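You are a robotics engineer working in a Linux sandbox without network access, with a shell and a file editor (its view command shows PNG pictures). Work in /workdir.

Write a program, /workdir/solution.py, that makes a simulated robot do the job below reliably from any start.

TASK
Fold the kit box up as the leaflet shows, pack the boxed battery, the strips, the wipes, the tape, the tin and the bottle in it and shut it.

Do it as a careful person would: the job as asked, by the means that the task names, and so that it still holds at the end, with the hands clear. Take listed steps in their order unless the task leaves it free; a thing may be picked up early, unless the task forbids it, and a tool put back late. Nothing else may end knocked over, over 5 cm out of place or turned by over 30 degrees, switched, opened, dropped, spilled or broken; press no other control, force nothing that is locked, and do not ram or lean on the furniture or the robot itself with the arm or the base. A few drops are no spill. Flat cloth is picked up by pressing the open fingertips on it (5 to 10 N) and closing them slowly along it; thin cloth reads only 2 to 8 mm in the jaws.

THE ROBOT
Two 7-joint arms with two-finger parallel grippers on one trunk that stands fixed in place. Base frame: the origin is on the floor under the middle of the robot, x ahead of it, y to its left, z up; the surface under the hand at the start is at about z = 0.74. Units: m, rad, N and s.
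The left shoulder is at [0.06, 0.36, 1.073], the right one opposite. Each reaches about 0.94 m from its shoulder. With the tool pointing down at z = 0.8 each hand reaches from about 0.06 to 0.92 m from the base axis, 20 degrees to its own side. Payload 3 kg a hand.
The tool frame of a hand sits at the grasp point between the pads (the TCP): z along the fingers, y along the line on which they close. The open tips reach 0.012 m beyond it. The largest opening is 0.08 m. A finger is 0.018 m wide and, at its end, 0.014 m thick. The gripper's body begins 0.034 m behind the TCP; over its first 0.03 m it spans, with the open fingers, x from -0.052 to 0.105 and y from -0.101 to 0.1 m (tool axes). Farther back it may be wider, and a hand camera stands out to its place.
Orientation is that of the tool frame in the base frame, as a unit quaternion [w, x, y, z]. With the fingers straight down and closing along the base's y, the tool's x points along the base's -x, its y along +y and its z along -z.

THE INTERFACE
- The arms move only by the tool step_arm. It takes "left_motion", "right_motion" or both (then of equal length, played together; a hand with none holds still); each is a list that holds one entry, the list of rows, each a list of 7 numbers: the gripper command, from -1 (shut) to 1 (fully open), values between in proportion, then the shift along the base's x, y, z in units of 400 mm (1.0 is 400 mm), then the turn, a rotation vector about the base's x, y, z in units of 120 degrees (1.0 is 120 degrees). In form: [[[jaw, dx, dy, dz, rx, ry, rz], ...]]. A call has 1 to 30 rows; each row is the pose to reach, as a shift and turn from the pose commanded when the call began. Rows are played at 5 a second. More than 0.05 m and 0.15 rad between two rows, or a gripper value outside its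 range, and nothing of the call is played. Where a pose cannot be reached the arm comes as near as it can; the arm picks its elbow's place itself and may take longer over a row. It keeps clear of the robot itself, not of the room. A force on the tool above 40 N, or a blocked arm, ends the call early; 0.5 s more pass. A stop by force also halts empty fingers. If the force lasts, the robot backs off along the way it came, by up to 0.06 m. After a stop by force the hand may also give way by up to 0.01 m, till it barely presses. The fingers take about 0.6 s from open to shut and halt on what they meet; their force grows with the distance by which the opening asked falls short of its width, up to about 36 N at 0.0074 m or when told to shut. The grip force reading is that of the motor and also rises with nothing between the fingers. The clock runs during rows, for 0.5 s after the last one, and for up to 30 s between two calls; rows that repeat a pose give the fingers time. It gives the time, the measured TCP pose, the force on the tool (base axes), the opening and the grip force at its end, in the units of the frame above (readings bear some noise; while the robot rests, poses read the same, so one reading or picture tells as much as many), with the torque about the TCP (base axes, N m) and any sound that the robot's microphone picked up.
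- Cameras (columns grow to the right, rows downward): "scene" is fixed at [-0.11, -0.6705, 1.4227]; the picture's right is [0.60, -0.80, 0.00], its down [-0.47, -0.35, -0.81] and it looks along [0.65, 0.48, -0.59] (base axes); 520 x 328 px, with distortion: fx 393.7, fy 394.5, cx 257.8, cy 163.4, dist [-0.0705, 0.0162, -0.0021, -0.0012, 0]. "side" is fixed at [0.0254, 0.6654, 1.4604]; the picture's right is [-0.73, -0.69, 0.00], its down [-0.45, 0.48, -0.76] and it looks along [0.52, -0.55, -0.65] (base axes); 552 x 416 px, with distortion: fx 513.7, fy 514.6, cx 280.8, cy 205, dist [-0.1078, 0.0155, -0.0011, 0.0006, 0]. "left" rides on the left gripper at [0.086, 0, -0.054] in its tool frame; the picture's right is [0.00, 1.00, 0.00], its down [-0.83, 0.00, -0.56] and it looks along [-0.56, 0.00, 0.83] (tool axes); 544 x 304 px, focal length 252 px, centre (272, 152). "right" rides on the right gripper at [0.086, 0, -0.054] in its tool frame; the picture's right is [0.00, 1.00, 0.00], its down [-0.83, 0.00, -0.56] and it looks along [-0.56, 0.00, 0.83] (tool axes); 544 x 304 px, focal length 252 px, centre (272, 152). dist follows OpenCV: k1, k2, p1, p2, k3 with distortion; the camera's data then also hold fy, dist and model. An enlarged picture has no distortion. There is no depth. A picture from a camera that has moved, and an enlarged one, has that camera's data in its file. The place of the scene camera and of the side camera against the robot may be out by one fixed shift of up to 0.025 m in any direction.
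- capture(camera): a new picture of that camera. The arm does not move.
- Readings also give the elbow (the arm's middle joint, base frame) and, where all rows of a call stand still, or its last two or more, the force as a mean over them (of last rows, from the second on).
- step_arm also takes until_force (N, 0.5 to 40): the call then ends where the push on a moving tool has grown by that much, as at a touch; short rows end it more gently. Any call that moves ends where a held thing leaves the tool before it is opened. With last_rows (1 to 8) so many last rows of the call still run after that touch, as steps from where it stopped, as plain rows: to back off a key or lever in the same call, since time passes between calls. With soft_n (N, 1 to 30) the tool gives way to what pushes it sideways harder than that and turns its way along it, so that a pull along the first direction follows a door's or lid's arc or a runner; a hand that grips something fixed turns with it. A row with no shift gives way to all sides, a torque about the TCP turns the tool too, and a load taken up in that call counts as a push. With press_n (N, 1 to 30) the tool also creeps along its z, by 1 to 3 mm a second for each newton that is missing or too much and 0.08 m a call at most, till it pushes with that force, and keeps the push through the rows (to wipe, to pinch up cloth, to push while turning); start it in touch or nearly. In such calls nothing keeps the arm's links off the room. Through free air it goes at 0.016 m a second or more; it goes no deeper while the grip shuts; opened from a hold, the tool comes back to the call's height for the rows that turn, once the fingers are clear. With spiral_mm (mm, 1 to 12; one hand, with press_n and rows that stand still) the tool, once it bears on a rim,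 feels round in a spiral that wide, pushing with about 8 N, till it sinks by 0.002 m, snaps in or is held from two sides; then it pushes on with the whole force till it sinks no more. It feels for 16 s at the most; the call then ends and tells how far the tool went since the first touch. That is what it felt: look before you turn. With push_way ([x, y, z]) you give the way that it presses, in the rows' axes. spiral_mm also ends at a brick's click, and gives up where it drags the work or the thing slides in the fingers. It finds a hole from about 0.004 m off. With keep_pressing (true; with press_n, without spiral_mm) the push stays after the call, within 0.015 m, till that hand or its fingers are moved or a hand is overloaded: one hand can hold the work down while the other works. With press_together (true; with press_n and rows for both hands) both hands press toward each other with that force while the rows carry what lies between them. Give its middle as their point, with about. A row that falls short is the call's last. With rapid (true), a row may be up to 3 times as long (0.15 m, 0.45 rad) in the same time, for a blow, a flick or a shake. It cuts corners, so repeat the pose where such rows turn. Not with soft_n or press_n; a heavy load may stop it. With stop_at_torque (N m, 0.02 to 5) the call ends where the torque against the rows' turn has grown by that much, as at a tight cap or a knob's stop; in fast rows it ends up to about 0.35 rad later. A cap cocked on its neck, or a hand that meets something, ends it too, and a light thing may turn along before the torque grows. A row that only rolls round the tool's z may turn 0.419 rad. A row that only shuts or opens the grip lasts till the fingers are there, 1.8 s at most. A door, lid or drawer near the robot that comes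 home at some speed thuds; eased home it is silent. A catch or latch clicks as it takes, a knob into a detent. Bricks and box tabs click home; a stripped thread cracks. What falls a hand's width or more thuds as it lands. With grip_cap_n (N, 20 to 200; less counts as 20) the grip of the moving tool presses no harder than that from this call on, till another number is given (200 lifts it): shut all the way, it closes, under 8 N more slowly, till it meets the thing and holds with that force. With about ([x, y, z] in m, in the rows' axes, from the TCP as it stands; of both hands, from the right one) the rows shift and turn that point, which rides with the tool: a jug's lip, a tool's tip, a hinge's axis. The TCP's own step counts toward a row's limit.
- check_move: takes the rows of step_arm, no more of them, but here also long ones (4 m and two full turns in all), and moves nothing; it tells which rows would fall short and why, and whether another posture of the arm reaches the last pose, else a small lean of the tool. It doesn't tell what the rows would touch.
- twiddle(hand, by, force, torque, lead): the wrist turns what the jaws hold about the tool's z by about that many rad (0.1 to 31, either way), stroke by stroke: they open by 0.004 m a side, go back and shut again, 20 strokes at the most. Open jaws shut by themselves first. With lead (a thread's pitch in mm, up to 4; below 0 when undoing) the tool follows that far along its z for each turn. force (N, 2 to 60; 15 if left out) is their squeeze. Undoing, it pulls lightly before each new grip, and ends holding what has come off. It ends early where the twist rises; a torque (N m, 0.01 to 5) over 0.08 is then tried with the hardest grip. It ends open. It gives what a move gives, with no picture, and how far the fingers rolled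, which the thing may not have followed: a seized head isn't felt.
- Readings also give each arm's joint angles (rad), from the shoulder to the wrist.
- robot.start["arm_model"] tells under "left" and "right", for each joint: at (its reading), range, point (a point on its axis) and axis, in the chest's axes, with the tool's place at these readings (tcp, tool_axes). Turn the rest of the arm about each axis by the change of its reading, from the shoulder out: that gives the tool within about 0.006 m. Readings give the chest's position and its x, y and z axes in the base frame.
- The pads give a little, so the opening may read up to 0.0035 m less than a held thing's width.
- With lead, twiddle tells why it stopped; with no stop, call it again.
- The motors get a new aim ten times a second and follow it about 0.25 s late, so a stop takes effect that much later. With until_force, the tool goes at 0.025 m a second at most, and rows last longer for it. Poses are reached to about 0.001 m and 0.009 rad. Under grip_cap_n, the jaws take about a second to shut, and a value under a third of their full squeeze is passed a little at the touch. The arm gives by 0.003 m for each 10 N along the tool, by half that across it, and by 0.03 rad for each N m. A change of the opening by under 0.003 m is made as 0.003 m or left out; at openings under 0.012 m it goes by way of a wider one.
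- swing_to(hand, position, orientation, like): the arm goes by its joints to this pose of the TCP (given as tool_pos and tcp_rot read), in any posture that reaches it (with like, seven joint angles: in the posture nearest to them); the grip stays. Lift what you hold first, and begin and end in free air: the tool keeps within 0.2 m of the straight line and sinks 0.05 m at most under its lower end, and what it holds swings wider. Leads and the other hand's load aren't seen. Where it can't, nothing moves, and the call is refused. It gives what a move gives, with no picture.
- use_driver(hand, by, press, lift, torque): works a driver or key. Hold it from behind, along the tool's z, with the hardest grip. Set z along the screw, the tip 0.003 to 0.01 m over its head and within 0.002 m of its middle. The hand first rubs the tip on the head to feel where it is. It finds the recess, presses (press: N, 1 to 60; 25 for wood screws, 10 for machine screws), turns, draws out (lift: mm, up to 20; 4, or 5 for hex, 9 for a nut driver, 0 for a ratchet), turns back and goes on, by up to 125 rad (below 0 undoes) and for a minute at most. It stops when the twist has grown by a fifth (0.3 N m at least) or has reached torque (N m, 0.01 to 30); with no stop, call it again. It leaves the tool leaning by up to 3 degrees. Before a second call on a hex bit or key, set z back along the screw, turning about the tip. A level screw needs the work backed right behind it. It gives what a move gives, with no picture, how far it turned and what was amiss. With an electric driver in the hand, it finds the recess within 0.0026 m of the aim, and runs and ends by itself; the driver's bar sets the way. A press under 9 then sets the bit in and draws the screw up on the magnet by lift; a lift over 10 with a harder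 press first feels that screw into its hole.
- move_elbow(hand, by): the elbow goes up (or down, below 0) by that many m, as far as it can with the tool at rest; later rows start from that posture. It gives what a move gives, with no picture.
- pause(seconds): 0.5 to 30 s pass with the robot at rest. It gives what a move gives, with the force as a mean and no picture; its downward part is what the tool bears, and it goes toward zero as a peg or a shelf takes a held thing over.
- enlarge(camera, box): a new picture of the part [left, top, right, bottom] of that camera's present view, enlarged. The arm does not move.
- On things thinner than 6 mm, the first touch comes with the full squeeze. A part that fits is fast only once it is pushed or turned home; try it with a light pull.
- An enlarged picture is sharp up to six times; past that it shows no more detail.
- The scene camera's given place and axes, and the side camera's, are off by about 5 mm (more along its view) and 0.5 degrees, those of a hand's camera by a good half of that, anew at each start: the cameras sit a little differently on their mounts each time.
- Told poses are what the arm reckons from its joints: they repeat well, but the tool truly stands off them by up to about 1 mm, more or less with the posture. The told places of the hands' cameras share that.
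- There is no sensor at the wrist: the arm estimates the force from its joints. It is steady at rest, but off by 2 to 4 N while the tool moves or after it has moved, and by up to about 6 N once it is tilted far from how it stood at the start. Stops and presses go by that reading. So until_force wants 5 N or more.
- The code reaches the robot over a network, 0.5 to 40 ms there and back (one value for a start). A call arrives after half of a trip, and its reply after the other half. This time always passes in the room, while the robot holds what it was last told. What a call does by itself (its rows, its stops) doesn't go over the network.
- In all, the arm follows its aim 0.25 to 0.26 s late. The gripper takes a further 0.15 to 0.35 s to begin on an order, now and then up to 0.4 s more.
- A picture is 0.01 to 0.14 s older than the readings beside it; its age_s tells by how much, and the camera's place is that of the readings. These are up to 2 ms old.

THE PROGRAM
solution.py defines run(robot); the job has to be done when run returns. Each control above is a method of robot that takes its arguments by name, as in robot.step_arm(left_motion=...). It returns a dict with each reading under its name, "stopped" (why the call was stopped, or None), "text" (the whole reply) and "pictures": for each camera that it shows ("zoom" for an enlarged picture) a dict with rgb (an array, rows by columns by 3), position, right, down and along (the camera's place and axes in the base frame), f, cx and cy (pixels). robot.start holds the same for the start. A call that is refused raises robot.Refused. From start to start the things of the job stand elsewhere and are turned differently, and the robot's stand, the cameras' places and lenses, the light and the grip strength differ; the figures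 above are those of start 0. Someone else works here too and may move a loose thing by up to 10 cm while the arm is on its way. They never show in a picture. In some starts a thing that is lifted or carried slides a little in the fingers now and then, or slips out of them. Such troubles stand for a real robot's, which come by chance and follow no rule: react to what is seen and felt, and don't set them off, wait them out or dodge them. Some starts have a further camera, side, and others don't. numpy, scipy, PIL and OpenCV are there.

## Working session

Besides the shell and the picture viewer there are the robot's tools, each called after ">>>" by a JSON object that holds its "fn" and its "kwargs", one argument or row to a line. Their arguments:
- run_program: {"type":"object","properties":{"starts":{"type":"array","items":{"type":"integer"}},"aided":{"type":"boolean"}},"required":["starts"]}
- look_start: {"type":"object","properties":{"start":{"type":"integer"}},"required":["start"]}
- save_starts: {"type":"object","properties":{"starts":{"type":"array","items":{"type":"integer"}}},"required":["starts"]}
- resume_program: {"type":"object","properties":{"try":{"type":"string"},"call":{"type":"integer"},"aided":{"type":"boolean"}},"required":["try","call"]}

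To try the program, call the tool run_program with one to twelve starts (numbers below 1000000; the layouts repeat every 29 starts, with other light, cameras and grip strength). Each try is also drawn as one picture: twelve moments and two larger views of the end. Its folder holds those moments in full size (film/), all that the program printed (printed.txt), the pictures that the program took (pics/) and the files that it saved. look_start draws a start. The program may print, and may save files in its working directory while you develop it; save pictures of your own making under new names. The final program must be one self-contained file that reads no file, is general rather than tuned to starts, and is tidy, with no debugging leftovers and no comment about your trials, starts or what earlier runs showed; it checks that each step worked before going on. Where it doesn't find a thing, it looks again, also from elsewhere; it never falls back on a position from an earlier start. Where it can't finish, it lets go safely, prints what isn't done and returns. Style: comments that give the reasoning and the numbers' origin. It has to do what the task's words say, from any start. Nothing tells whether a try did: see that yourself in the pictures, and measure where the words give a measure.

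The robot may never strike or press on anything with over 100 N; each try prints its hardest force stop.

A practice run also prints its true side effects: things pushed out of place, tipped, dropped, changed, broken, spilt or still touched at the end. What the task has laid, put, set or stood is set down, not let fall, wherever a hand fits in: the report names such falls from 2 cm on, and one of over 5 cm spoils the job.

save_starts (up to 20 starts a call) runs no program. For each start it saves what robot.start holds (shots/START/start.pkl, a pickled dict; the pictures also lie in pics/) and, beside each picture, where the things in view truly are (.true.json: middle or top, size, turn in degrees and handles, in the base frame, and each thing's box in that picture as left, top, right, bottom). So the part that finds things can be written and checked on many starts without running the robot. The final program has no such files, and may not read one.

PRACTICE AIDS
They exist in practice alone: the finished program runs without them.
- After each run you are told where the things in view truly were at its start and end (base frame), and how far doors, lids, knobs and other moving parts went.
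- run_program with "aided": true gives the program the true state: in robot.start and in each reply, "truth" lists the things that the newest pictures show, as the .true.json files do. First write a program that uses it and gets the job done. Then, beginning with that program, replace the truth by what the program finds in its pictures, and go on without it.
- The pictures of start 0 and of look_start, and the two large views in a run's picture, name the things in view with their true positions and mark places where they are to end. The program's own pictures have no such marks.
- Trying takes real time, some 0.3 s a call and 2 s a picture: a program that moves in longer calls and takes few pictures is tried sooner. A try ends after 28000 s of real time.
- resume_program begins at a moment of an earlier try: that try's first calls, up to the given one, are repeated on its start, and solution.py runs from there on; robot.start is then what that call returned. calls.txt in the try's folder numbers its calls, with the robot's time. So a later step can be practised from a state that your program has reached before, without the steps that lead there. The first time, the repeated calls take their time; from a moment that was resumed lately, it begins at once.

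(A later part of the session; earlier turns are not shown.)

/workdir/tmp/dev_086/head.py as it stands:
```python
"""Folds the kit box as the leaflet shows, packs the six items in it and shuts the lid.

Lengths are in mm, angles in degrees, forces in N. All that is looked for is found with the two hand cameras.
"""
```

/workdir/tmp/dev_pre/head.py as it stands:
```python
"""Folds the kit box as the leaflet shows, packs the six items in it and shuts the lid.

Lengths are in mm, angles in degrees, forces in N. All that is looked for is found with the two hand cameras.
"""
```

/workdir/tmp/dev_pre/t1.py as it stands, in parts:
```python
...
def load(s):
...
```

```bash
cd /workdir; cat dev/head.py dev/core.py
```

```text
"""Folds the kit box as the leaflet shows, packs the six items in it and shuts the lid.

The two hand cameras find everything. A model of the blank, with an angle for each crease, is fitted to the card's
outline in their pictures. That gives the box's place before each step, and shows afterwards whether the step worked.
One hand pins the card while the other folds. Held for 6 s, a crease springs back to 0.6 of its angle, so each is bent
well past the angle at which it has to rest. After an upset the hands let go, look again and repeat the step.

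Lengths are in mm, angles in degrees and forces in N. The robot's figures come from its description and its arm model,
those of the blank and the items are their own dimensions, and the ways of the fingers follow from both.
"""
import collections
import contextlib
import itertools
import re

import cv2
import numpy as np
from scipy.spatial.transform import Rotation

DEG = np.pi / 180
UP = np.array([0.0, 0.0, 1.0])
HANDS = ('left', 'right')
# From the robot's data: the shoulders' axes, the fingertips in tool axes, and how far the wrist lies behind the TCP.
SHOULDERS = {'left': np.array([60.0, 360.0]), 'right': np.array([60.0, -360.0])}
TIP = np.array([0.0, 0.0, 12.0])
WRIST = 207.0
# With the fingers straight down at the table, the wrist gets 805 mm from the shoulder's axis; 20 are kept in hand.
REACH = 785
# The table's given height and the card's thickness. Where a millimetre counts, the fingers feel for the card.
TABLE = 740.0
CARD = 3.0


class Upset(Exception):
    """Something is not as expected: the hands let go, look again and repeat the step."""


# ---------------------------------------------------------------- geometry

def sin(a):
    return np.sin(a * DEG)


def cos(a):
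    return np.cos(a * DEG)


def wrap(a, period=360):
    return (a + period / 2) % period - period / 2


def heading(a):
    return np.array([cos(a), sin(a), 0.0])


def bearing(way):
    return np.arctan2(way[1], way[0]) / DEG


def turn(axis, degrees):
    return cv2.Rodrigues(np.array(axis, float) * degrees * DEG)[0]


def attitude(camera, lean=0.0, toward=0.0):
    """Fingers down, the camera's side facing the heading `camera`; the hand's top then leans to the heading `toward`."""
    x = heading(camera)
    return turn(heading(toward + 90), lean) @ np.column_stack([x, np.cross(-UP, x), -UP])


def block(xs, ys, zs):
    return np.array(list(itertools.product(xs, ys, zs)), float)


class Frame:
    """The box's own axes: u toward the robot, v toward the lid, w up from the table under the floor's middle.

    The blank is symmetric, so with its lid on the robot's other side the same moves serve, mirrored.
    """

    def __init__(self, x, y, yaw, mirror=False):
        self.origin, self.yaw, self.mirror = np.array([x, y, TABLE]), yaw, mirror
        self.axes = turn(UP, yaw) @ np.diag([-1.0 if mirror else 1.0, 1, 1])
        self.flip = np.diag([1, -1.0 if mirror else 1.0, 1])

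    def point(self, p):
        return self.origin + np.array(p, float) @ self.axes.T

    def local(self, p):
        return (np.array(p, float) - self.origin) @ self.axes

    def way(self, d):
        return [float(a) for a in self.axes @ np.array(d, float)]

    def pose(self, p, R, part=TIP):
        """The TCP pose that puts the tool's point `part` at p."""
        return self.point(np.array(p, float) - R @ np.array(part, float)), self.axes @ R @ self.flip

    def unpose(self, pose, part=TIP):
        R = self.axes.T @ pose[1] @ self.flip
        return self.local(pose[0]) + R @ np.array(part, float), R


# ---------------------------------------------------------------- the hands

def other(hand):
    return HANDS[hand == 'left']


def nearest_hand(p):
    return min(HANDS, key=lambda hand: np.linalg.norm(p[:2] - SHOULDERS[hand]))


def hand_blocks(opening):
    """The hand as blocks (x range, y range, lowest z) in tool axes.

    First the fingers, which thicken upward, with the room between them: a wall that stood there would be gripped along
    with an item. The last four are the body, the plug box, the camera and the wrist.
    """
    fingers = [(-9, 9, -opening / 2 - thick, opening / 2 + thick, z) for thick, z in ((14, 12), (20, -10), (27, -22))]
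    body = [(-31, 31, -101, 101, -34), (-54, -30, -16, 16, -47), (30, 105, -16, 16, -50), (-55, 55, -55, 55, -115)]
    return np.array(fingers + body)


def hand_corners(p, R):
    """Points on the lower edges of the hand whose fingertips are at p."""
    corners = [block((x0, x1), np.linspace(y0, y1, 2 + int((y1 - y0) / 60)), (z,)) for x0, x1, y0, y1, z in hand_blocks(0)]
    return (np.vstack(corners) - TIP) @ R.T + p


def gap_to(points, pose, blocks):
    """How far the points stay from the blocks, which go on upward because the hand comes from above."""
    x, y, z = np.moveaxis(((points - pose[0]) @ pose[1])[:, None], -1, 0)
    x0, x1, y0, y1, low = blocks.T
    return np.maximum.reduce([x0 - x, x - x1, y0 - y, y - y1, z - low]).min(initial=500)


def tool_pose(reading, hand):
    w, x, y, z = reading[hand + '_tcp_rot']
    return np.array(reading[hand + '_tool_pos']) * 1000, Rotation.from_quat([x, y, z, w]).as_matrix()


def wrist_roll(hand, pose):
    """The last joint's angle for this pose, counted from the middle of its range, which goes 164 degrees either way."""
    return wrap(bearing(pose[1][:, 0]) - bearing(pose[0][:2] - SHOULDERS[hand]) - (135 if hand == 'left' else 225))


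def stretch(hand, pose):
    """How far the wrist is from the shoulder's axis, and how near it may come before the elbow is folded right up."""
    wrist = pose[0] - WRIST * pose[1][:, 2]
    # Folded up, the arm keeps joint 6 204 mm from the shoulder (1073 high); the hand's axis lies 88 mm beyond that joint.
    return np.linalg.norm(wrist[:2] - SHOULDERS[hand]), 88 + np.sqrt(max(204 ** 2 - (wrist[2] - 1073) ** 2, 135 ** 2))


def eased(hand, p, R, margin):
    """The pose, leaning away from the shoulder about the fingertips if it is too near for the arm."""
    reach, least = stretch(hand, (p, R))
    missing = np.clip(least + margin - reach, 0, 110)
    lean = turn(heading(bearing(p[:2] - SHOULDERS[hand]) + 90), missing / (WRIST + TIP[2]) / DEG)
    return p + R @ TIP - lean @ R @ TIP, lean @ R


def robot_parts(reading):
    """Convex bodies around the fingers, hands and wrists, to be left out of the pictures."""
    parts = []
    for hand in HANDS:
        (p, R), gap = tool_pose(reading, hand), reading[hand + '_opening'] * 500
        own = [np.vstack([block((-9, 9), (s * gap, s * (gap + 14)), (low,)),
                          block((-9, 9), (s * gap, s * (gap + thick)), (high,))])
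               for s in (1, -1) for low, high, thick in ((12, -9, 14), (-6, -36, 27))]
        own += [block((-54, 31), (-102, 102), (-36, -115)), block((-50, 50), (-50, 50), (-115, -260))]
        parts += [corners @ R.T + p for corners in own]
    return parts


class Arms:
    """Plays poses (base frame; position, rotation and perhaps an opening) and keeps track of what was commanded."""

    def __init__(self, robot):
        self.robot, self.last = robot, robot.start
        self.aim = {hand: self.pose(hand) for hand in HANDS}
        self.jaw = {hand: self.opening(hand) for hand in HANDS}
        # Hands whose aim is only estimated, the clicks heard, and further mm to keep between wrist and shoulder.
        self.unsure, self.clicks, self.cramped = set(), 0, 0

    def pose(self, hand):
        return tool_pose(self.last, hand)

    def opening(self, hand):
        return self.last[hand + '_opening'] * 1000

    def force(self, hand):
        return np.array(self.last[hand + '_wrist_force'], float)

    def joints(self, hand):
        return self.last[hand + '_joint angles']

    def rolled(self, hand):
        """The last joint's reading, counted like `wrist_roll`."""
        return (self.joints(hand)[6] / DEG + 45) * (1 if hand == 'left' else -1)

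    def holds(self, hand):
        """The thinnest item is 16 mm thick. Fingers that have lost their load read no force until they meet."""
        return self.opening(hand) > 10 and self.last[hand + '_finger_force'] > 6

    def route(self, hand, poses, opening=None, step=40.0, twist=8.0, margin=0):
        """Rows through the poses, at most `step` mm and `twist` degrees apart; the robot takes 50 mm and 8.6 degrees."""
        (p0, R0), rows, jaw = self.aim[hand], [], self.jaw[hand] if opening is None else opening
        rolled = self.rolled(hand)
        for p, R, *more in poses:
            jaw = more[0] if more else jaw
            # A roll may have to go the long way round, to stay within the last joint's range.
            roll = wrap(bearing(R[:, 0]) - bearing(R0[:, 0]))
            if abs(roll) > 30:
                roll += 360 * round((wrist_roll(hand, (p, R)) - rolled - roll) / 360)
            rolled += roll
            tilt = Rotation.from_matrix(turn(UP, -roll) @ R @ R0.T).as_rotvec() / DEG
            fewest = int(np.ceil(max(1, np.linalg.norm(p - p0) / step, np.hypot(roll, np.linalg.norm(tilt)) / twist)))
            # Leaning away from the shoulder adds to the turn from row to row, and may call for more rows.
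            for n in (fewest, 2 * fewest, 4 * fewest):
                way = [eased(hand, p0 + (p - p0) * k, turn(UP, roll * k) @ turn(tilt, k) @ R0, margin + self.cramped)
                       for k in np.arange(n + 1) / n]
                if all(np.trace(a[1].T @ b[1]) > 1 + 2 * cos(8.4) for a, b in zip(way, way[1:])):
                    break
            if not rows:
                # The first lean for a greater margin takes rows of its own.
                first = Rotation.from_matrix(way[0][1] @ R0.T).as_rotvec() / DEG
                m = int(np.linalg.norm(first) / 8 + 0.99)
                rows += [(p0 + (way[0][0] - p0) * k, turn(first, k) @ R0, jaw) for k in np.arange(1, m + 1) / max(m, 1)]
            rows += [(*pose, jaw) for pose in way[1:]]
            p0, R0 = p, R
        return rows

    def send(self, routes, **options):
        """One call with as many of the rows as it takes (30, within 400 mm and 120 degrees); answers how many that is."""
        motions, n = {}, 30
        for hand, rows in routes.items():
            p0, R0 = self.aim[hand]
            motions[hand] = np.array([[np.clip(jaw / 40 - 1, -1, 1), *(p - p0) / 400,
                                       *Rotation.from_matrix(R @ R0.T).as_rotvec() / (120 * DEG)] for p, R, jaw in rows[:n]])
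            n = min([n, len(rows), *np.flatnonzero(abs(motions[hand][:, 1:]).max(1) > 0.99)])
        self.last = self.robot.step_arm(**{hand + '_motion': [rows[:n].tolist()] for hand, rows in motions.items()}, **options)
        self.clicks += sum(line.count('click') for line in self.last['text'].splitlines() if line.startswith('heard'))
        return n

    def play(self, routes, may_stop=False, carrying=False, **options):
        """Plays each hand's rows. A stop is an upset, unless it may stop: then the answer tells whether it got through."""
        n, done, slips = max(map(len, routes.values())), 0, 0
        routes = {hand: rows + rows[-1:] * (n - len(rows)) for hand, rows in routes.items()}
        while done < n:
            end = done + self.send({hand: rows[done:] for hand, rows in routes.items()}, **options)
            why = self.last['stopped'] or ('out of reach' if 'out of reach' in self.last['text'] else None)
            folded = why == 'out of reach' and max(self.joints(hand)[3] for hand in routes) > 2.95
            if folded or re.search(r'4[\d, ]* at its end', self.last['text']):
                # The elbow (joint 4, up to 3.04 rad) is folded right up, in a posture that needs more room than most.
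                self.cramped = min(self.cramped + 10, 40)
            for hand, rows in routes.items():
                p, R, self.jaw[hand] = rows[end - 1]
                if 'press_n' in options:
                    # The press has crept along its way; as the arm gives, the aim lies 1 mm beyond the tool for each 4 N.
                    way = np.array(options['push_way'])
                    p = p + way * (way @ (self.pose(hand)[0] - p) - 0.25 * way @ self.force(hand))
                self.aim[hand] = self.pose(hand) if why else (p, R)
                if why or 'press_n' in options:
                    self.unsure.add(hand)
            if why and 'left the tool' in why and not carrying and slips < 6:
                # A finger that slides off a panel it pushes reads like a lost load: go on from that row.
                row = re.search(r'row (\d+)', why)
                end, slips = done + (int(row.group(1)) - 1 if row else 0), slips + 1
            elif why and (why == 'out of reach' or not may_stop):
                raise Upset(why)
            elif why:
                return False
            done = end
        return True

    def move(self, hand, *poses, opening=None, step=40.0, twist=8.0, free=False, **options):
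        """Five rows pass in a second, so `step` sets the speed. A `free` move ends in free air."""
        through = self.play({hand: self.route(hand, poses or [self.aim[hand]], opening, step, twist)}, **options)
        if free and through:
            self.resync(hand)
        return through

    def press(self, hand, poses, force, way, **options):
        return self.move(hand, *poses, press_n=force, push_way=way, **options)

    def go(self, poses, **options):
        """Moves through free air with one hand or both, and stands still long enough for a sharp picture."""
        self.play({hand: self.route(hand, way + way[-1:] * 2, margin=20) for hand, way in poses.items()}, **options)
        for hand in poses:
            self.resync(hand)

    def resync(self, hand):
        """In free air the tool stands where it is commanded, which a press or a stop has left unknown."""
        if hand in self.unsure or np.linalg.norm(self.pose(hand)[0] - self.aim[hand][0]) > 1.5:
            self.aim[hand] = self.pose(hand)
            self.unsure.discard(hand)

    def swing(self, hand, pose, like=(0.6, -0.3, 0, 2.5, 0, 1.0, 0.6)):
        """By the joints to this pose, if there is a way, in the posture nearest to `like` (rad): as given, elbow up."""
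        x, y, z, w = Rotation.from_matrix(pose[1]).as_quat().tolist()
        joints = self.joints(hand)  # DEV
        with contextlib.suppress(self.robot.Refused):
            self.last = self.robot.swing_to(hand=hand, position=(pose[0] / 1000).tolist(), orientation=[w, x, y, z],
                                            like=list(like))
            log('   swung', hand, np.round(joints, 1), np.round(self.joints(hand), 1))  # DEV
            self.aim[hand] = self.pose(hand)

    def unwind(self, hand):
        """Near the trunk the shoulder's first and third joints wind up against each other, which costs reach later."""
        if abs(self.joints(hand)[2]) > 0.7:
            self.swing(hand, self.pose(hand))

    def pause(self, seconds):
        self.last = self.robot.pause(seconds=seconds)
```

```bash
cd /workdir; cat dev/plan.py
```

```text
def find_clutter(views, box, leaflet, edge, items):
    """Whatever else stands on the table, as columns of points: places where no picture shows the plain top."""
    xs, ys = np.arange(edge[0] + 30, 1000, 12.0), np.arange(-850, 750, 12.0)
    odd = shown = 0
    for view in views:
        free = view.plan(view.free, xs, ys, TABLE) > 0.99
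        marked = (np.ptp(view.rgb, axis=2) > 0.25 * view.light) | (abs(view.light - 1) > 0.35)
        odd, shown = odd + free * (view.plan(filled(marked), xs, ys, TABLE) > 0.5), shown + free
    cells = block(xs, ys, (TABLE,))[((odd == shown) & (shown > 1)).ravel()]
    cells = cells[(leaflet.gap(cells) > 40) & (Floor({}).gap(box.local(cells)) > 25)]
    for name, spot in items.items():
        cells = away_from(cells, name, spot)
    return np.vstack([cells + UP * w for w in (20, 70, 130)])


def away_from(points, name, spot):
    """The points that are neither the item nor its shadow."""
    return points[np.linalg.norm((points - spot.middle)[:, :2], axis=1) > ITEMS[name][0] * 0.6 + 25]


# ---------------------------------------------------------------- where to work on the box

# Where the finger comes down beside each panel's free edge (u range, v range).
FINGER_ROOM = {'near side': ((156, 182), (-85, 85)), 'far side': ((-182, -156), (-85, 50)),
               'near wing': ((143, 176), (238, 286)), 'far wing': ((-169, -143), (192, 292)),
               'front': ((-16, 16), (-240, -194)), 'flap': ((-20, 20), (348, 378))}
# Where each step takes a hand farthest out and nearest to the leaflet: step, hand (0 at the front wall, 1 at the lid),
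# fingertips and camera's heading. The items' farthest places count as part of the last step.
FAR_WORK = (('far side', 0, (-173, 35, 0), 0), ('far front ear', 0, (-108, -124, 20), -90),
            ('far back ear', 1, (-108, 124, 20), 90), ('near wing', 0, (-82, 140, 0), -90), ('far wing', 1, (-160, 276, 0), 0),
            ('lid', 0, (-60, 40, 10), -90), ('lid', 1, (-60, 40, 10), -90), ('lid', 1, (-40, -26, 10), 0))
# Where they come nearest to the shoulders.
NEAR_WORK = (('near front ear', 0, (108, -124, 0)), ('near wing', 1, (166, 274, 0)), ('lid', 1, (0, 300, 0)))


class Floor:
    """The part of the table that the box covers with these folds, and that the fingers need at the panels to be folded."""

    def __init__(self, folds=None, to_fold=()):
        # A map of 2 mm cells, from 400 mm before the box's middle on.
        free, origin = np.ones((400, 500), np.uint8), Frame(0, 0, 0)
        card = [] if folds is None else [origin.local(s) for s in solids(origin, folds)]
        for corners in card + [block(*FINGER_ROOM[n], (0,)) for n in to_fold if n in FINGER_ROOM]:
            cv2.fillConvexPoly(free, cv2.convexHull(np.int32(np.round(corners[:, 1::-1] / 2 + 200))), 0)
        self.map = np.minimum(cv2.distanceTransform(free, cv2.DIST_L2, 5), 500) * 2

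    def gap(self, local):
        cell = np.clip(np.int32(np.round(local[..., :2] / 2 + 200)), 0, (399, 499))
        return self.map[cell[..., 0], cell[..., 1]]


def box_points(place, folds):
    """Points along all the panels' rims, and all over the back wall and the lid."""
    frames = unfold(place, folds)
    parts = [(name, RIMS[name][0]) for name in frames]
    parts += [(name, block(range(-95, 96, 10), range(*vs, 10), (0,))) for name, vs in (('back', (95, 139)), ('lid', (145, 307)))]
    return np.vstack([points @ frames[name][0].T + frames[name][1] for name, points in parts])


def slide_way(box, goal, n):
    """The box's places at n even stages of a slide to the goal."""
    now, then = np.r_[box.origin[:2], goal.yaw + wrap(box.yaw - goal.yaw)], np.r_[goal.origin[:2], goal.yaw]
    return [Frame(*now + (then - now) * k, goal.mirror) for k in np.linspace(0, 1, n)]


def plan_place(box, folds, to_fold, leaflet, edge, span, items, misses):
    """The best place to work on the box, away from those where the arms fell short, and the items that lie in the way.

    A place costs 100 for what rules it out, and 1 for each 12 mm by which a margin is less than wanted. The box is led
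    by its near side, so it stays where it is until that stands.
    """
    square, may_move = 0 if box.mirror else 180, 'near side' not in to_fold
    now = np.r_[box.origin[:2], square + wrap(box.yaw - square)]
    grid = block(np.arange(380, 650, 8), np.arange(-168, 170, 12), square + np.arange(-12, 13, 3))
    places, side = np.vstack([now, grid if may_move else now]), np.array([-1.0 if box.mirror else 1.0, 1])
    hands = HANDS[::-1] if box.mirror else HANDS

    def spin(points, yaws):
        c, s = cos(yaws)[:, None], sin(yaws)[:, None]
        return np.stack([c * points[..., 0] - s * points[..., 1], s * points[..., 0] + c * points[..., 1]], -1)

    def placed(local, where=places):
        local = np.array(local, float)
        flat = spin(local[:, :2] * side, where[:, 2]) + where[:, None, :2]
        return np.concatenate([flat, np.broadcast_to(TABLE + local[:, 2:], flat.shape[:2] + (1,))], -1)

    def short(value, needed, wanted):
        # The place that the box has is judged 6 mm more leniently, or it would be moved again and again.
        return 100 * (value + 6 * (np.arange(len(value)) == 0) < needed) + np.maximum(wanted - value, 0) / 12

    # The hands keep off the leaflet, the table bears the box, and the arms are neither stretched nor folded right up.
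    work = [(hands[k], p, camera) for name, k, p, camera in FAR_WORK if name in to_fold]
    corners = placed(np.vstack([hand_corners(p, attitude(camera)) for _, p, camera in work]))
    cost = short(leaflet.gap(corners).min(1), 10, 25)
    near = placed([(106, -89, 0), (106, 89, 0), (70, 300, 0)])
    cost += short((near[..., 0] - edge[0] - edge[1] * near[..., 1]).min(1), 10, 30)
    ends = placed([(0, -195, 0), (0, 340, 0)])[..., 1]
    cost += short(np.minimum(ends - span[0], span[1] - ends).min(1), -60, -20)
    for hand in HANDS:
        wrists = placed([p for mine, p, _ in work if mine == hand])[..., :2]
        cost += 1.5 * short(REACH - np.linalg.norm(wrists - SHOULDERS[hand], axis=2).max(1), 0, 60)
    for name, k, p in NEAR_WORK:
        if name in to_fold:
            cost += 1.5 * short(np.linalg.norm(placed([p])[:, 0, :2] - SHOULDERS[hands[k]], axis=1), 266, 310)
    # Turned too far one way, the arms would meet at the far side; the other way and close to the trunk, at the near wing.
    askew = (places[:, 2] - square) * side[0]
    cost += 100 * (abs(askew - 5) > 11.5) + 30 * (askew > (places[:, 0] - 395) / 8) * ('near wing' in to_fold)
    # The blank's middle lies 50 to 75 mm from the floor's toward the lid, and belongs between the shoulders.
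    cost += (askew / 8) ** 2 + ((places[:, 1] * side[0] - 50) / 80) ** 2
    # Close to its shoulder, the wrist of the hand at the lid swings out into the other's way to the far side.
    cost += 30 * (np.linalg.norm(places[:, :2] - SHOULDERS[hands[1]], axis=1) < 510) * ('far side' in to_fold)
    cost += sum(60 * np.exp(-((places[:, :2] - miss[:2]) ** 2).sum(1) / 40 ** 2) for miss in misses)
    # A slide has to be worth its trouble, the more so once the far side stands.
    cost[0] -= 4 if 'far side' in to_fold else 10
    best = np.argsort(cost)[:1500]
    places, cost = places[best], cost[best]

    # On the way there, card that starts nearer than 8 mm to something must only not come any nearer.
    body, room = Floor(folds), Floor(None, to_fold if may_move else to_fold[:1])
    stages, outline = [now + (places - now) * k for k in np.linspace(0, 1, 9)], box.local(box_points(box, folds))[::6]
    gaps = np.array([leaflet.gap(placed(outline, stage)).min(1) for stage in stages])
    cost += 20 * np.maximum(np.minimum(gaps[0] - 1, 8) - gaps, 0).max(0)
    blocked = {}
    for name, spot in items.items():
        def gap(floor, where):
            return floor.gap(spin(item_points(name, spot)[:, :2] - where[:, None, :2], -where[:, 2]) * side).min(1)
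        gaps = np.array([gap(body, stage) for stage in stages])
        blocked[name] = (gaps.min(0) < np.clip(gaps[0] - 1, 1, 8)) & (best != 0) | (gap(room, places) < 4)
        cost += 5 * blocked[name]
    k = cost.argmin()
    return Frame(*places[k], box.mirror) if best[k] else box, [name for name in items if blocked[name][k]]
```

```bash
cd /workdir; python3 - <<'E'
import pickle
for run in ['086_start1131','086_start1125','086_start1135','086_start1128','086_start1137','086_start1134']:
    a=pickle.load(open(f'tmp/calls_ref_{run}.pkl','rb')); b=pickle.load(open(f'tmp/calls_new_{run}.pkl','rb'))
    for k,(x,y) in enumerate(zip(a,b)):
        if x[0]!=y[0] or len(x[1])!=len(y[1]): print(run,k,x[0],y[0],len(x[1]),len(y[1]),[s for s in x[1] if isinstance(s,str)]); continue
        d=[(i,p,q) for i,(p,q) in enumerate(zip(x[1],y[1])) if (p!=q if isinstance(p,str) or isinstance(q,str) else abs(p-q)>1e-5)]
        if d: print(run,k,x[0],len(x[1]),[s for s in x[1] if isinstance(s,str)],len(d),d[:3])
E
```

```text
086_start1131 385 step_arm 211 ['right_motion'] 141 [(2, -0.0009745, -0.0012993), (3, 0.0187247, 0.0249662), (9, -0.001949, -0.0025986)]
086_start1131 386 step_arm step_arm 78 71 ['right_motion']
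086_start1125 356 step_arm 211 ['right_motion'] 141 [(2, -0.0026325, -0.00351), (3, 0.0185643, 0.0247524), (9, -0.0052651, -0.0070201)]
086_start1125 357 step_arm step_arm 78 71 ['right_motion']
086_start1125 360 step_arm step_arm 8 15 ['right_motion']
086_start1125 802 step_arm step_arm 29 22 ['left_motion']
086_start1135 245 step_arm step_arm 101 80 ['grip_cap_n', 'right_motion']
086_start1135 246 step_arm step_arm 94 73 ['grip_cap_n', 'right_motion']
086_start1135 380 step_arm step_arm 15 8 ['left_motion']
086_start1135 570 step_arm 211 ['left_motion'] 137 [(2, -0.000831, -0.0011081), (3, -0.0187316, -0.0249754), (9, -0.0016621, -0.0022161)]
086_start1135 571 step_arm step_arm 78 71 ['left_motion']
086_start1128 355 step_arm 211 ['right_motion'] 141 [(2, -0.0018256, -0.0013692), (3, 0.0249333, 0.0186999), (9, -0.0036512, -0.0027384)]
086_start1128 356 step_arm step_arm 71 78 ['right_motion']
086_start1128 359 step_arm step_arm 8 15 ['right_motion']
086_start1128 555 step_arm 211 ['right_motion'] 141 [(2, -0.0014042, -0.0018722), (3, 0.0186973, 0.0249298), (9, -0.0028083, -0.0037444)]
086_start1128 556 step_arm step_arm 78 71 ['right_motion']
086_start1128 722 step_arm step_arm 29 22 ['left_motion']
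086_start1137 357 step_arm 211 ['right_motion'] 141 [(2, 0.0025642, 0.0019231), (3, 0.0248682, 0.0186511), (9, 0.0051283, 0.0038462)]
086_start1137 358 step_arm step_arm 71 78 ['right_motion']
086_start1137 592 step_arm step_arm 29 22 ['left_motion']
086_start1134 367 step_arm 211 ['right_motion'] 141 [(2, 0.002645, 0.0019838), (3, 0.0248597, 0.0186448), (9, 0.0052901, 0.0039676)]
086_start1134 368 step_arm step_arm 71 78 ['right_motion']
086_start1134 623 step_arm step_arm 22 29 ['left_motion']
```

```bash
cd /workdir; sed -n 1,420p dev/job.py
```

```text
# ---------------------------------------------------------------- looking and simple moves

# Fingertips and attitude of each hand, and their opening, for the first looks from 320 to 400 mm above the table. The
# cameras face three ways, which shows their errors on the mounts, and open fingers hide other parts than shut ones.
SURVEY = (((380, 260, 1140), (180, 12, 0), (380, -300, 1140), (180, 12, 0), 80),
          ((380, 260, 1140), (180, 12, 0), (380, -300, 1140), (180, 12, 0), 0),
          ((520, 170, 1080), (90, 0, 0), (520, -230, 1080), (270, 0, 0), 0),
          ((720, 300, 1090), (20, 15, 200), (720, -350, 1090), (340, 15, 160), 80))
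# For what those don't show: the rest of the table within the arms' reach.
SECOND_LOOK = (((620, 380, 1090), (180, 10, 0), (620, -430, 1090), (180, 10, 0), 80),
               ((480, 420, 1060), (90, 20, 270), (480, -480, 1060), (270, 20, 90), 80),
               ((780, 330, 1090), (90, 10, 270), (780, -380, 1090), (270, 10, 90), 80))
# The flap and the wings are bent while the table still bears the lid, so the back wall goes up after them.
STEPS = ('survey', 'near side', 'far side', 'near front ear', 'far front ear', 'near back ear', 'far back ear', 'front',
         'flap', 'near wing', 'far wing', 'back', *ITEMS, 'count', 'lid')
# How the creases of a step that bends several may rest after it, from done to hardly begun: the fits start from these.
GUESSES = {
    'front': [dict(front=a, top=b, inner=c)
              for a, b, c in ((89.5, 88, 92), (78, 35, 60), (52, 52, 45), (50, 25, 5), (22, 22, 18), (20, 5, 0), (6, 4, 0))],
    'back': [dict(back=a, lid=b) for a, b in ((30, 3), (45, 3), (14, 22), (15, 0), (0, 0))],
    'lid': [dict(back=88, lid=92, flap=88), dict(back=75, lid=57, flap=70), dict(back=60, lid=30), dict(back=30, lid=3)]}


class Bench:
    """What is known of the table, and the looks and moves that all steps need.

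    F is the hand at the box's front wall, B the one at its lid. Places are in the box's axes unless said otherwise.
    """

    def __init__(self, robot):
        self.robot, self.arms = robot, Arms(robot)
        self.mounts = {hand: np.zeros(6) for hand in HANDS}
        self.box = self.F = self.B = self.edge = self.span = self.leaflet = self.clutter = None
        self.folds, self.items, self.held, self.dropped, self.done = {}, {}, {}, set(), []
        # The step's attempt, the box's places at which the arms fell short in it, and the holder's force.
        self.attempt, self.misses, self.holding = 0, [], np.zeros(3)

    def view(self, hand):
        picture = self.robot.capture(camera=hand)['pictures'][hand]
        keep(self, picture, hand)  # DEV
        return View(picture, hand, self.mounts[hand], robot_parts(self.arms.last))

    def look_round(self, stations):
        # Each new attempt looks from a little elsewhere.
        views, shift = [], heading(100 * self.attempt) * (35 if self.attempt else 0)
        for left, left_attitude, right, right_attitude, opening in stations:
            ways = {}
            for hand, p, angles in (('left', left, left_attitude), ('right', right, right_attitude)):
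                q, Q = self.arms.aim[hand]
                ways[hand] = [(np.r_[q[:2], max(q[2], TABLE + 320)], Q), (p + shift, attitude(*angles), opening)]
            self.arms.go(ways)
            views += [self.view(hand) for hand in HANDS]
        return views

    def survey(self):
        """Finds the blank, and by its known outline the cameras' errors; then the table's edge, the leaflet and the items."""
        views = self.look_round(SURVEY)
        fit = fit_box(views[:4], search_box(views[:4], Frame(500, 0, 0), {}, range(0, 360, 6)), {}, {})
        mounts = {hand: np.zeros(6) for hand in HANDS}
        fit = fit_box(views, fit.place, {}, {}, mounts, (8, 4, 3, 3))
        log('survey', fit.share, mounts)  # DEV
        if fit.share < 0.85:
            raise Upset('the blank is not seen at one place in all the pictures')
        mirror = abs(wrap(fit.place.yaw)) < 90
        self.mounts, self.box = mounts, Frame(*fit.place.origin[:2], fit.place.yaw, mirror)
        self.F, self.B = HANDS[::-1] if mirror else HANDS
        self.edge, self.leaflet = find_table_edge(views, self.box), find_leaflet(views, self.box)
        if self.edge is None or self.leaflet is None:
            raise Upset("the table's edge or the leaflet is not seen")
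        self.find_items(views, ITEMS)
        if len(self.items) < len(ITEMS):
            views += self.look_round(SECOND_LOOK)
            self.find_items(views, ITEMS)
        self.clutter = find_clutter(views, self.box, self.leaflet, self.edge, self.items)
        # Between the outermost things that lie on it, there is surely table.
        ys = [spot.middle[1] for spot in self.items.values()] + list(self.box.point([(0, -190, 0), (0, 300, 0)])[:, 1])
        self.span = min(ys) - 10, max(ys) + 10
        log('edge', np.round(self.edge, 2), 'leaflet', self.leaflet.middle.round(), 'clutter', len(self.clutter) // 3, {n: s.middle[:2].round().tolist() for n, s in self.items.items()})  # DEV
        # A close look tells a camera's shift on its mount from its turn.
        self.arms.go({hand: [(np.array([480.0, y, TABLE + 320]), attitude(180))] for hand, y in zip(HANDS, (250, -250))})
        self.hover({self.F: ((40, -110), attitude(0), 0), self.B: ((40, 230), attitude(0), 0)})
        views, mounts = views[:8] + [self.view(hand) for hand in HANDS], dict(mounts)
        fit = fit_box(views, self.box, {}, {}, mounts, (6, 4, 3))
        log('survey', fit.share, mounts)  # DEV
        if fit.share > 0.93:
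            self.mounts, self.box = mounts, fit.place

    def find_items(self, views, names, radius=np.inf):
        """Notes where the pictures show these items lying flat; answers with those that they don't show."""
        missing = []
        for name in names:
            def possible(p):
                return self.could_lie(p) and (name not in self.items or np.linalg.norm(p - self.items[name].middle) < radius)

            spot = agree(views, name, TABLE + CARD * (name in self.done), possible)
            if spot:
                level = TABLE + CARD * self.over_floor(spot.middle)
                self.items[name] = spot._replace(middle=np.r_[spot.middle[:2], level + ITEMS[name][2] / 2])
            else:
                missing.append(name)
        return missing

    def on_table(self, p):
        """How far these points of the base frame lie beyond the table's near edge."""
        return p[..., 0] - self.edge[0] - self.edge[1] * p[..., 1]

    def could_lie(self, p):
        """On the table and not on the leaflet; higher than an item on edge only on the box."""
        borne = (p[..., 2] < TABLE + 36) | (abs(self.box.local(p)[..., :2] - (0, 100)) < (130, 215)).all(-1)
        return borne & (self.on_table(p) > -10) & (self.leaflet.gap(p) > 10)

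    def over_floor(self, p):
        return (abs(self.box.local(p)[:2]) < (106, 89)).all()

    def in_tray(self, name):
        return 'front' in self.done and self.over_floor(self.items[name].middle)

    def loose(self):
        return {name: spot for name, spot in self.items.items() if name not in self.done and not self.in_tray(name)}

    def settle(self, place):
        """Notes the box's new place; what lies in it has gone along."""
        for name, spot in self.items.items():
            if self.in_tray(name):
                middle = place.point(self.box.local(spot.middle))
                self.items[name] = spot._replace(middle=middle, yaw=spot.yaw + place.yaw - self.box.yaw)
        self.box = place

    def stand_back(self):
        """Both hands go up to where their cameras, between them, see all of the box."""
        goals, height = {self.F: np.array([100, -110, 260]), self.B: np.array([100, 230, 260])}, self.top() + 40
        tips = {hand: self.tip(hand) for hand in HANDS}
        self.arms.go({hand: [self.box.pose([p[0], p[1], max(p[2], height)], R)] for hand, (p, R) in tips.items()})
        # The hand that stands more in the other's way goes first.
        for hand in sorted(HANDS, key=lambda h: np.linalg.norm((tips[h][0] - goals[other(h)])[:2])):
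            self.arms.go({hand: [self.box.pose(goals[hand], attitude(0, 12, 180)) + (0,)]})
            self.arms.unwind(hand)

    def inspect(self, *guesses):
        """Measures the box's place and folds. Each guess names folds that may have changed, and what they may be now.

        If the box isn't found where it was, it is sought all over the table. Someone may have moved an item, too.
        """
        self.stand_back()
        views, unsure = [self.view(hand) for hand in HANDS], {name for guess in guesses for name in guess}
        slack = {**dict.fromkeys(self.folds, 1.5), **dict.fromkeys(unsure, 30)}
        for spans in ((), (40, 10)):
            fits, place = [], self.box
            for guess in guesses or ({},):
                folds = {**self.folds, **guess}
                for span in spans:
                    place = search_box(views, place, folds, place.yaw + np.linspace(-span, span, 17))
                fits.append(fit_box(views, place, folds, slack))
            fit = min(fits, key=lambda f: f.misfit)
            seen(self, 'inspect', fit, views)  # DEV
            if fit.share > 0.8 and fit.unsure < 1.5:
                self.settle(fit.place)
                self.folds.update({name: fit.folds[name] for name in unsure})
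                self.find_items(views, self.loose(), 130)
                return views
        raise Upset('the box is not seen as it should be')

    def check(self, *hands):
        """A look from where the hands are now, to be sure that the box still lies there, and to the millimetre.

        From close by, shadows and the hands hide part of the outline; a box that has moved leaves hardly any of it.
        """
        views = [self.view(hand) for hand in hands or HANDS]
        fit = fit_box(views, self.box, self.folds, dict.fromkeys(self.folds, 1), reaches=(12, 6, 4, 3), off=3)
        seen(self, 'check', fit, views)  # DEV
        if fit.share < (0.4 if self.attempt else 0.55):
            raise Upset('the box has moved')
        self.settle(fit.place)

    def tip(self, hand, part=TIP):
        return self.box.unpose(self.arms.aim[hand], part)

    def top(self):
        """The height of the box's highest point, with the walls' 53 mm as the least."""
        return max(53, box_points(self.box, self.folds)[:, 2].max() - TABLE)

    def lift(self, hand, height=90):
        p, R = self.tip(hand)
        self.arms.move(hand, self.box.pose([p[0], p[1], max(p[2], height)], R), free=True)

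    def hover(self, goals, height=None):
        """Brings each hand over its goal (place, attitude, opening), by way of a height that clears the box."""
        ways, height = {}, height or self.top() + 37
        for hand, (p, R, opening) in goals.items():
            q, Q = self.tip(hand)
            ways[hand] = [self.box.pose([q[0], q[1], max(q[2], height)], Q), self.box.pose([p[0], p[1], height], R) + (opening,)]
        self.arms.go(ways)

    def descend(self, hand, p, R, part=TIP):
        """At 90 mm/s, so that meeting something unforeseen ends in a moderate force."""
        self.arms.move(hand, self.box.pose(p, R, part), step=18, free=True)


# ---------------------------------------------------------------- folding

def on_chain(front, top, inner, r):
    """The point on the inner wall's outside that lies r from its crease, with the three creases at these angles."""
    slope = front + top + inner
    return [0, -89, 1.5] + (50 * along(front) + 7 * along(front + top) + r * along(slope) + 1.5 * along(slope - 90)) * (1, -1, 1)


class Folder(Bench):
    """The steps of the leaflet. Card grips the fingers with 0.55 of the push, and a crease gives at 0.2 to 0.3 N m."""

    def touch(self, hand, p, R, part=TIP):
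        """Feels down for the card at p and answers with its height. The force reading may jump as a move begins."""
        for _ in range(3):
            through = self.arms.move(hand, self.box.pose(p - UP * 3, R, part), step=1.5, until_force=7, may_stop=True)
            height = self.box.unpose(self.arms.pose(hand), part)[0][2]
            if through or height < p[2] + 1.5:
                break
        if abs(height - p[2]) > 3:
            raise Upset('the card is not felt where it should be')
        self.arms.aim[hand] = self.box.pose([p[0], p[1], height], R, part)
        return height

    def bear(self, hand):
        """Presses with the holding force and goes on doing so. The arm's give adds a sideways push, which is corrected."""
        arms = self.arms
        for share in (0, 1, 1):
            p, R = arms.aim[hand]
            # Sideways, the force changes by about 3 N for each mm.
            shift = share * np.clip((arms.force(hand) + self.holding) * [1, 1, 0] / 3, -5, 5)
            arms.press(hand, [(p + shift, R)] * 3, -self.holding[2], [0, 0, -1], keep_pressing=True, may_stop=True)

    def hold_for(self, holder, u, v, R, force, hand, p, Q, opening=0):
        """One hand pins the card to the table with its shut fingers, while the other waits over its work at p.

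        It presses somewhat harder than the other will push, and leans away from it to leave it room.
        """
        self.hover({holder: ((u, v), R, 0), hand: (p, Q, opening)})
        self.check()
        self.hover({holder: ((u, v), R, 0)})
        # Leaning, the shut fingers (18 by 26 mm) touch with a corner.
        spot = np.array([u, v, CARD + (block((-9, 9), (-13, 13), (0,)) @ R[2]).max()])
        self.descend(holder, spot + UP * 5, R)
        self.touch(holder, spot, R)
        # The table's friction alone would not bear the work's push, so the holder also pushes toward the other hand.
        toward = heading(90 * round(bearing(np.array(p[:2]) - (u, v)) / 90))
        self.holding = force * (self.box.axes @ toward / 5 - UP)
        self.bear(holder)
        show(self, 'holding', holder)  # DEV
        self.check(hand)

    def meet_edge(self, hand, holder, edge, out, R, part, push):
        """Sets the side of the shut fingers against a flat panel's edge, hard enough to lift it by friction.

        Answers with the fingertips' height: 2.2 mm under the card's top, which keeps them 0.8 mm off the table.
        """
        arms, at, o = self.arms, self.box.pose, heading(out)
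        # The arm's height is unsure by 1 mm and the card is 3 mm thick, so its top is felt first, where table bears it.
        # Well beyond the table's edge there is no need: the finger may go below the card there.
        borne = self.on_table(self.box.point(edge))
        overhang = borne < -15
        gauge = edge - o * (-12 if overhang else 9 + np.clip(4 - borne, 0, 20))
        # The hand goes across low down, where its wrist passes under the other arm.
        p, Q = self.tip(hand, part)
        arms.go({hand: [at([p[0], p[1], 30], Q, part), at(gauge + UP * 30, R, part)]})
        self.descend(hand, gauge + UP * 7, R, part)
        top = 0 if overhang else self.touch(hand, gauge + UP * CARD, R, part)
        arms.move(hand, at(gauge + UP * (top + 3), R, part), at(edge + o * 5 + UP * (top + 3), R, part), step=8)
        arms.move(hand, *[at(edge + o * 5 + UP * (top - d), R, part) for d in (0, 1, 1.6, 2.2)], may_stop=True)
        show(self, f'down {top:.1f}', hand)  # DEV
        # A stop by force ends the holder's press.
        if arms.force(holder)[2] < -0.5 * self.holding[2]:
            self.bear(holder)
        arms.move(hand, at(edge - o * 0.5 + UP * (top - 2.2), R, part), step=2, may_stop=True)
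        # The press overshoots by a share of what is missing, so it is built up in steps.
        for force in np.linspace(8, push, 2 + (push > 15)):
            arms.press(hand, [arms.aim[hand]] * 4, force, self.box.way(-o))
        show(self, 'preload', hand, holder)  # DEV
        return top - 2.2

    def fold_panel(self, name, hand, holder, crease, aside, length, camera, angle, lean=0):
        """Lifts a flat panel by its edge and pushes it over to `angle`; held there for 6 s, it stays at 0.6 of that.

        The hard pushes go through `crease`, in line with the holder, or they would spin the box. The last part is
        done `aside` from there, where the two hands can pass each other.
        """
        arms, at, out = self.arms, self.box.pose, PANELS[name][2]
        crease, o, R, way = np.r_[crease, 0.0], heading(out), attitude(camera), self.box.way(-heading(out))
        # `part` is the middle of the fingertips' edge that faces the panel.
        part, now = TIP + np.array([9, 13, 0]) * np.round(R.T @ -o), self.folds.get(name, 0)

        def rise(p, a, start):
            return at(p + UP * length * (sin(a) - sin(start)) - o * length * (cos(start) - cos(a)), R, part)

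        if now < 9:
            # The crease takes up to 6.5 N at the edge, and friction gives half of the push. That carries the edge to
            # 32 degrees, from where it springs back to 12: high enough for the finger's side to get under it.
            push = 22 if name == 'flap' else 16 if name == 'near wing' else 20
            low = self.meet_edge(hand, holder, crease + o * length, out, R, part, push)
            p = self.tip(hand, part)[0]
            arms.press(hand, [rise(p, a, 0) for a in [*np.arange(1, 10, 1.25), *range(10, 33, 2)] + [32] * 6], push, way)
            show(self, 'lifted', hand)  # DEV
            # Where the finger has ended tells how far the box has given way; with no edge to meet, it runs on.
            q = self.box.unpose(arms.pose(hand), part)[0]
            give = (q - crease) @ o - np.sqrt(max(length ** 2 - (q[2] - low) ** 2, 0))
            if abs(give) > 14:
                raise Upset(f'the {name} did not come up')
            crease, now = crease + o * (give + 1), 12
            clear = crease + o * (length + 7) + UP * (q[2] + 8)
            arms.move(hand, *[at(p, R, part) for p in (q + o * 3 + UP * 8, clear, clear + aside)], step=20, free=True)
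        else:
            self.hover({hand: (crease + aside + o * (length * cos(min(now, 85)) + 22), R, 0)}, 60)
        crease = crease + aside
        p = crease + o * (length * cos(min(now, 85)) + 3.5) + UP * max(2.5, length * sin(now) - 12)
        arms.move(hand, at(p + o * 3, R, part), at(p, R, part), step=15, may_stop=True)
        if now < 50:
            # Below 60 degrees a level push would jam, so the finger keeps rising along the edge's arc.
            arms.press(hand, [rise(p, a, now) for a in [now] * 5 + [*np.arange(now + 2, 61, 3)]], 10, way)
        show(self, '58', hand)  # DEV
        # Up to the vertical the edge rests on the finger's side; beyond it the finger's corner bears 12 mm from the edge.
        r = length - 12
        arc = [at(crease + o * (length * cos(a) + 1.5) + UP * (length * sin(a) - 11.5), R, part)
               for a in (68, 76, 84) if a > now - 4]
        over = [at(crease + o * (r * cos(a) + 1.5 * sin(a)) + UP * (1.5 + r * sin(a) - 1.5 * cos(a)),
                   attitude(camera, lean * min(1, (a - 92) / 40), out), part)
                for a in np.linspace(92, angle, int((angle - 92) / 8) + 1)]
        arms.move(hand, *arc, *over)
        show(self, 'folded', hand)  # DEV
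        arms.pause(6)
        arms.move(hand, *over[-2::-2], at(crease + o * 20 + UP * r, R, part), free=True)
        self.folds[name] = 0.58 * angle

    def measure(self, name):
        """An upright panel shows little of its outline and may read too high: it never rests beyond the forecast."""
        forecast = self.folds.get(name, 0)
        # Pushed far over, a side bends its ears back against the flat front and back walls.
        ears = [ear for ear, panel in PANELS.items() if panel[0] == name]
        self.inspect(*[{name: a, **dict.fromkeys(ears, -10 * (a > 70))} for a in (forecast, 45, 15, 0)])
        if forecast > 70:
            self.folds[name] = min(self.folds[name], forecast)

    def expect(self, name, least):
        self.measure(name)
        if self.folds[name] < least:
            raise Upset(f'the {name} stands at {self.folds[name]:.0f} degrees')

    def fold_side(self, name):
        """A side has to rest upright: if it leans out, its ears stand too high for the inner wall to pass over them."""
        s = 1 if 'near' in name else -1
        # The near side is folded by the hand that it points to, so that the arms don't cross; if that falls short, by the other.
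        t = -1 if s > 0 and (self.box.axes[1, 0] > 0) ^ (self.F == 'left') ^ (len(self.misses) % 2 == 1) else 1
        hand, holder = (self.F, self.B)[::t]
        if self.folds.get(name, 0) < 72:
            R = attitude(0, 25, 155 * t) if s > 0 else attitude(0, 19, 90)
            self.hold_for(holder, -40 * s, 47 * t, R, 27, hand, (s * 166, -70 * t), attitude(0))
            self.fold_panel(name, hand, holder, (s * 106.5, 34 * t), np.array([0, -104 * t, 0]), 50, 0, 155, 15)
            self.expect(name, 72)

    def fold_ear(self, name):
        """Pinches an ear and turns it about its crease to 154 degrees: a finger's push would bend the side instead."""
        su, sv = 1 if 'near' in name else -1, 1 if 'back' in name else -1
        arms, (hand, holder) = self.arms, (self.B, self.F)[::sv]
        # The side leans out by about 3 degrees, and the ear's crease with it.
        tilt, start = turn([0, 1, 0], su * 3), max(self.folds.get(name, 0), -8)

        def grip(a, height=31, facing=None):
            """38 mm from the crease, just short of where the ear's corner is cut off."""
            spin = tilt @ turn(UP, su * sv * a)
            return [su * 106.5, sv * 85.7, 1.5] + spin @ [0, sv * 38, height], spin @ (R if facing is None else facing)

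        def sweep(angles):
            arms.move(hand, *[self.box.pose(*grip(a)) for a in angles])

        def rolled(facing):
            rolls = [wrist_roll(hand, self.box.pose(*grip(a, facing=facing))) for a in (77, start, 77, 154)]
            return abs(np.unwrap(np.radians(rolls))).max()

        # Of the two ways to face the ear, the wrist has room for the whole turn in one.
        R = min(attitude(90), attitude(-90), key=rolled)
        if arms.force(holder)[2] > 12 and self.tip(holder)[0][2] < 12:
            # The holder still pins the card from the ear before.
            self.hover({hand: (*grip(start), 40)}, 75)
            self.check(hand)
        else:
            self.hold_for(holder, 0, -170 if sv > 0 else 215, attitude(0, 10, -90 * sv), 25, hand, *grip(start), 40)
        self.descend(hand, *grip(start))
        arms.move(hand, opening=0, grip_cap_n=20)
        show(self, 'pinched', hand)  # DEV
        # One layer of card reads 2 to 3 mm between the pads.
        if not 1.2 < arms.opening(hand) < 6:
            raise Upset(f'the {name} is not between the fingers')
        try:
            sweep(np.arange(start + 7, 154, 7.5).tolist() + [154])
        finally:
            spin = tilt.T @ self.box.unpose(arms.pose(hand))[1] @ R.T
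            self.folds[name] = max(start, 0.58 * ((su * sv * bearing(spin[:, 0]) + 90) % 360 - 90))
        arms.pause(6)
        pinched = arms.opening(hand) > 1.2
        sweep(np.linspace(154, 90, 9)[1:])
        arms.move(hand, opening=30)
        arms.move(hand, self.box.pose(*grip(90, 80)), free=True)
        show(self, 'ear released', hand)  # DEV
        if not pinched:
            self.folds[name] = start
            raise Upset(f'the {name} slipped from the fingers')

    def chain(self):
        """Front wall, wall top and inner wall hang together as a chain of 50, 7 and 48 mm; these are its creases' angles."""
        return [self.folds.get(name, 0) for name in ('front', 'top', 'inner')]

    def raise_front(self):
        """Lifts the flat chain by its end, 73 mm high. Held there for a moment, the end then stays about 25 mm up."""
        arms, hand, R, part = self.arms, self.F, attitude(0), TIP - [0, 13, 0]
        self.hold_for(self.B, 0, 28, attitude(0, 15, 90), 24, hand, (0, -200), R)
        at = self.box.pose
        self.meet_edge(hand, self.B, np.array([0, -194.3, 0]), -90, R, part, 12)
        # A steady push would buckle the 105 mm chain. Bowed by a few mm, it keeps up 10 N by its own spring.
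        p = self.tip(hand, part)[0]
        arms.move(hand, *[at(p + [0, 105 - np.sqrt(105 ** 2 - h * h) + np.interp(h, (3, 40, 73), (0, 3, 5)), h], R, part)
                          for h in [1, 2, 3, 4, 6, 8, *range(10, 74, 3)]])
```

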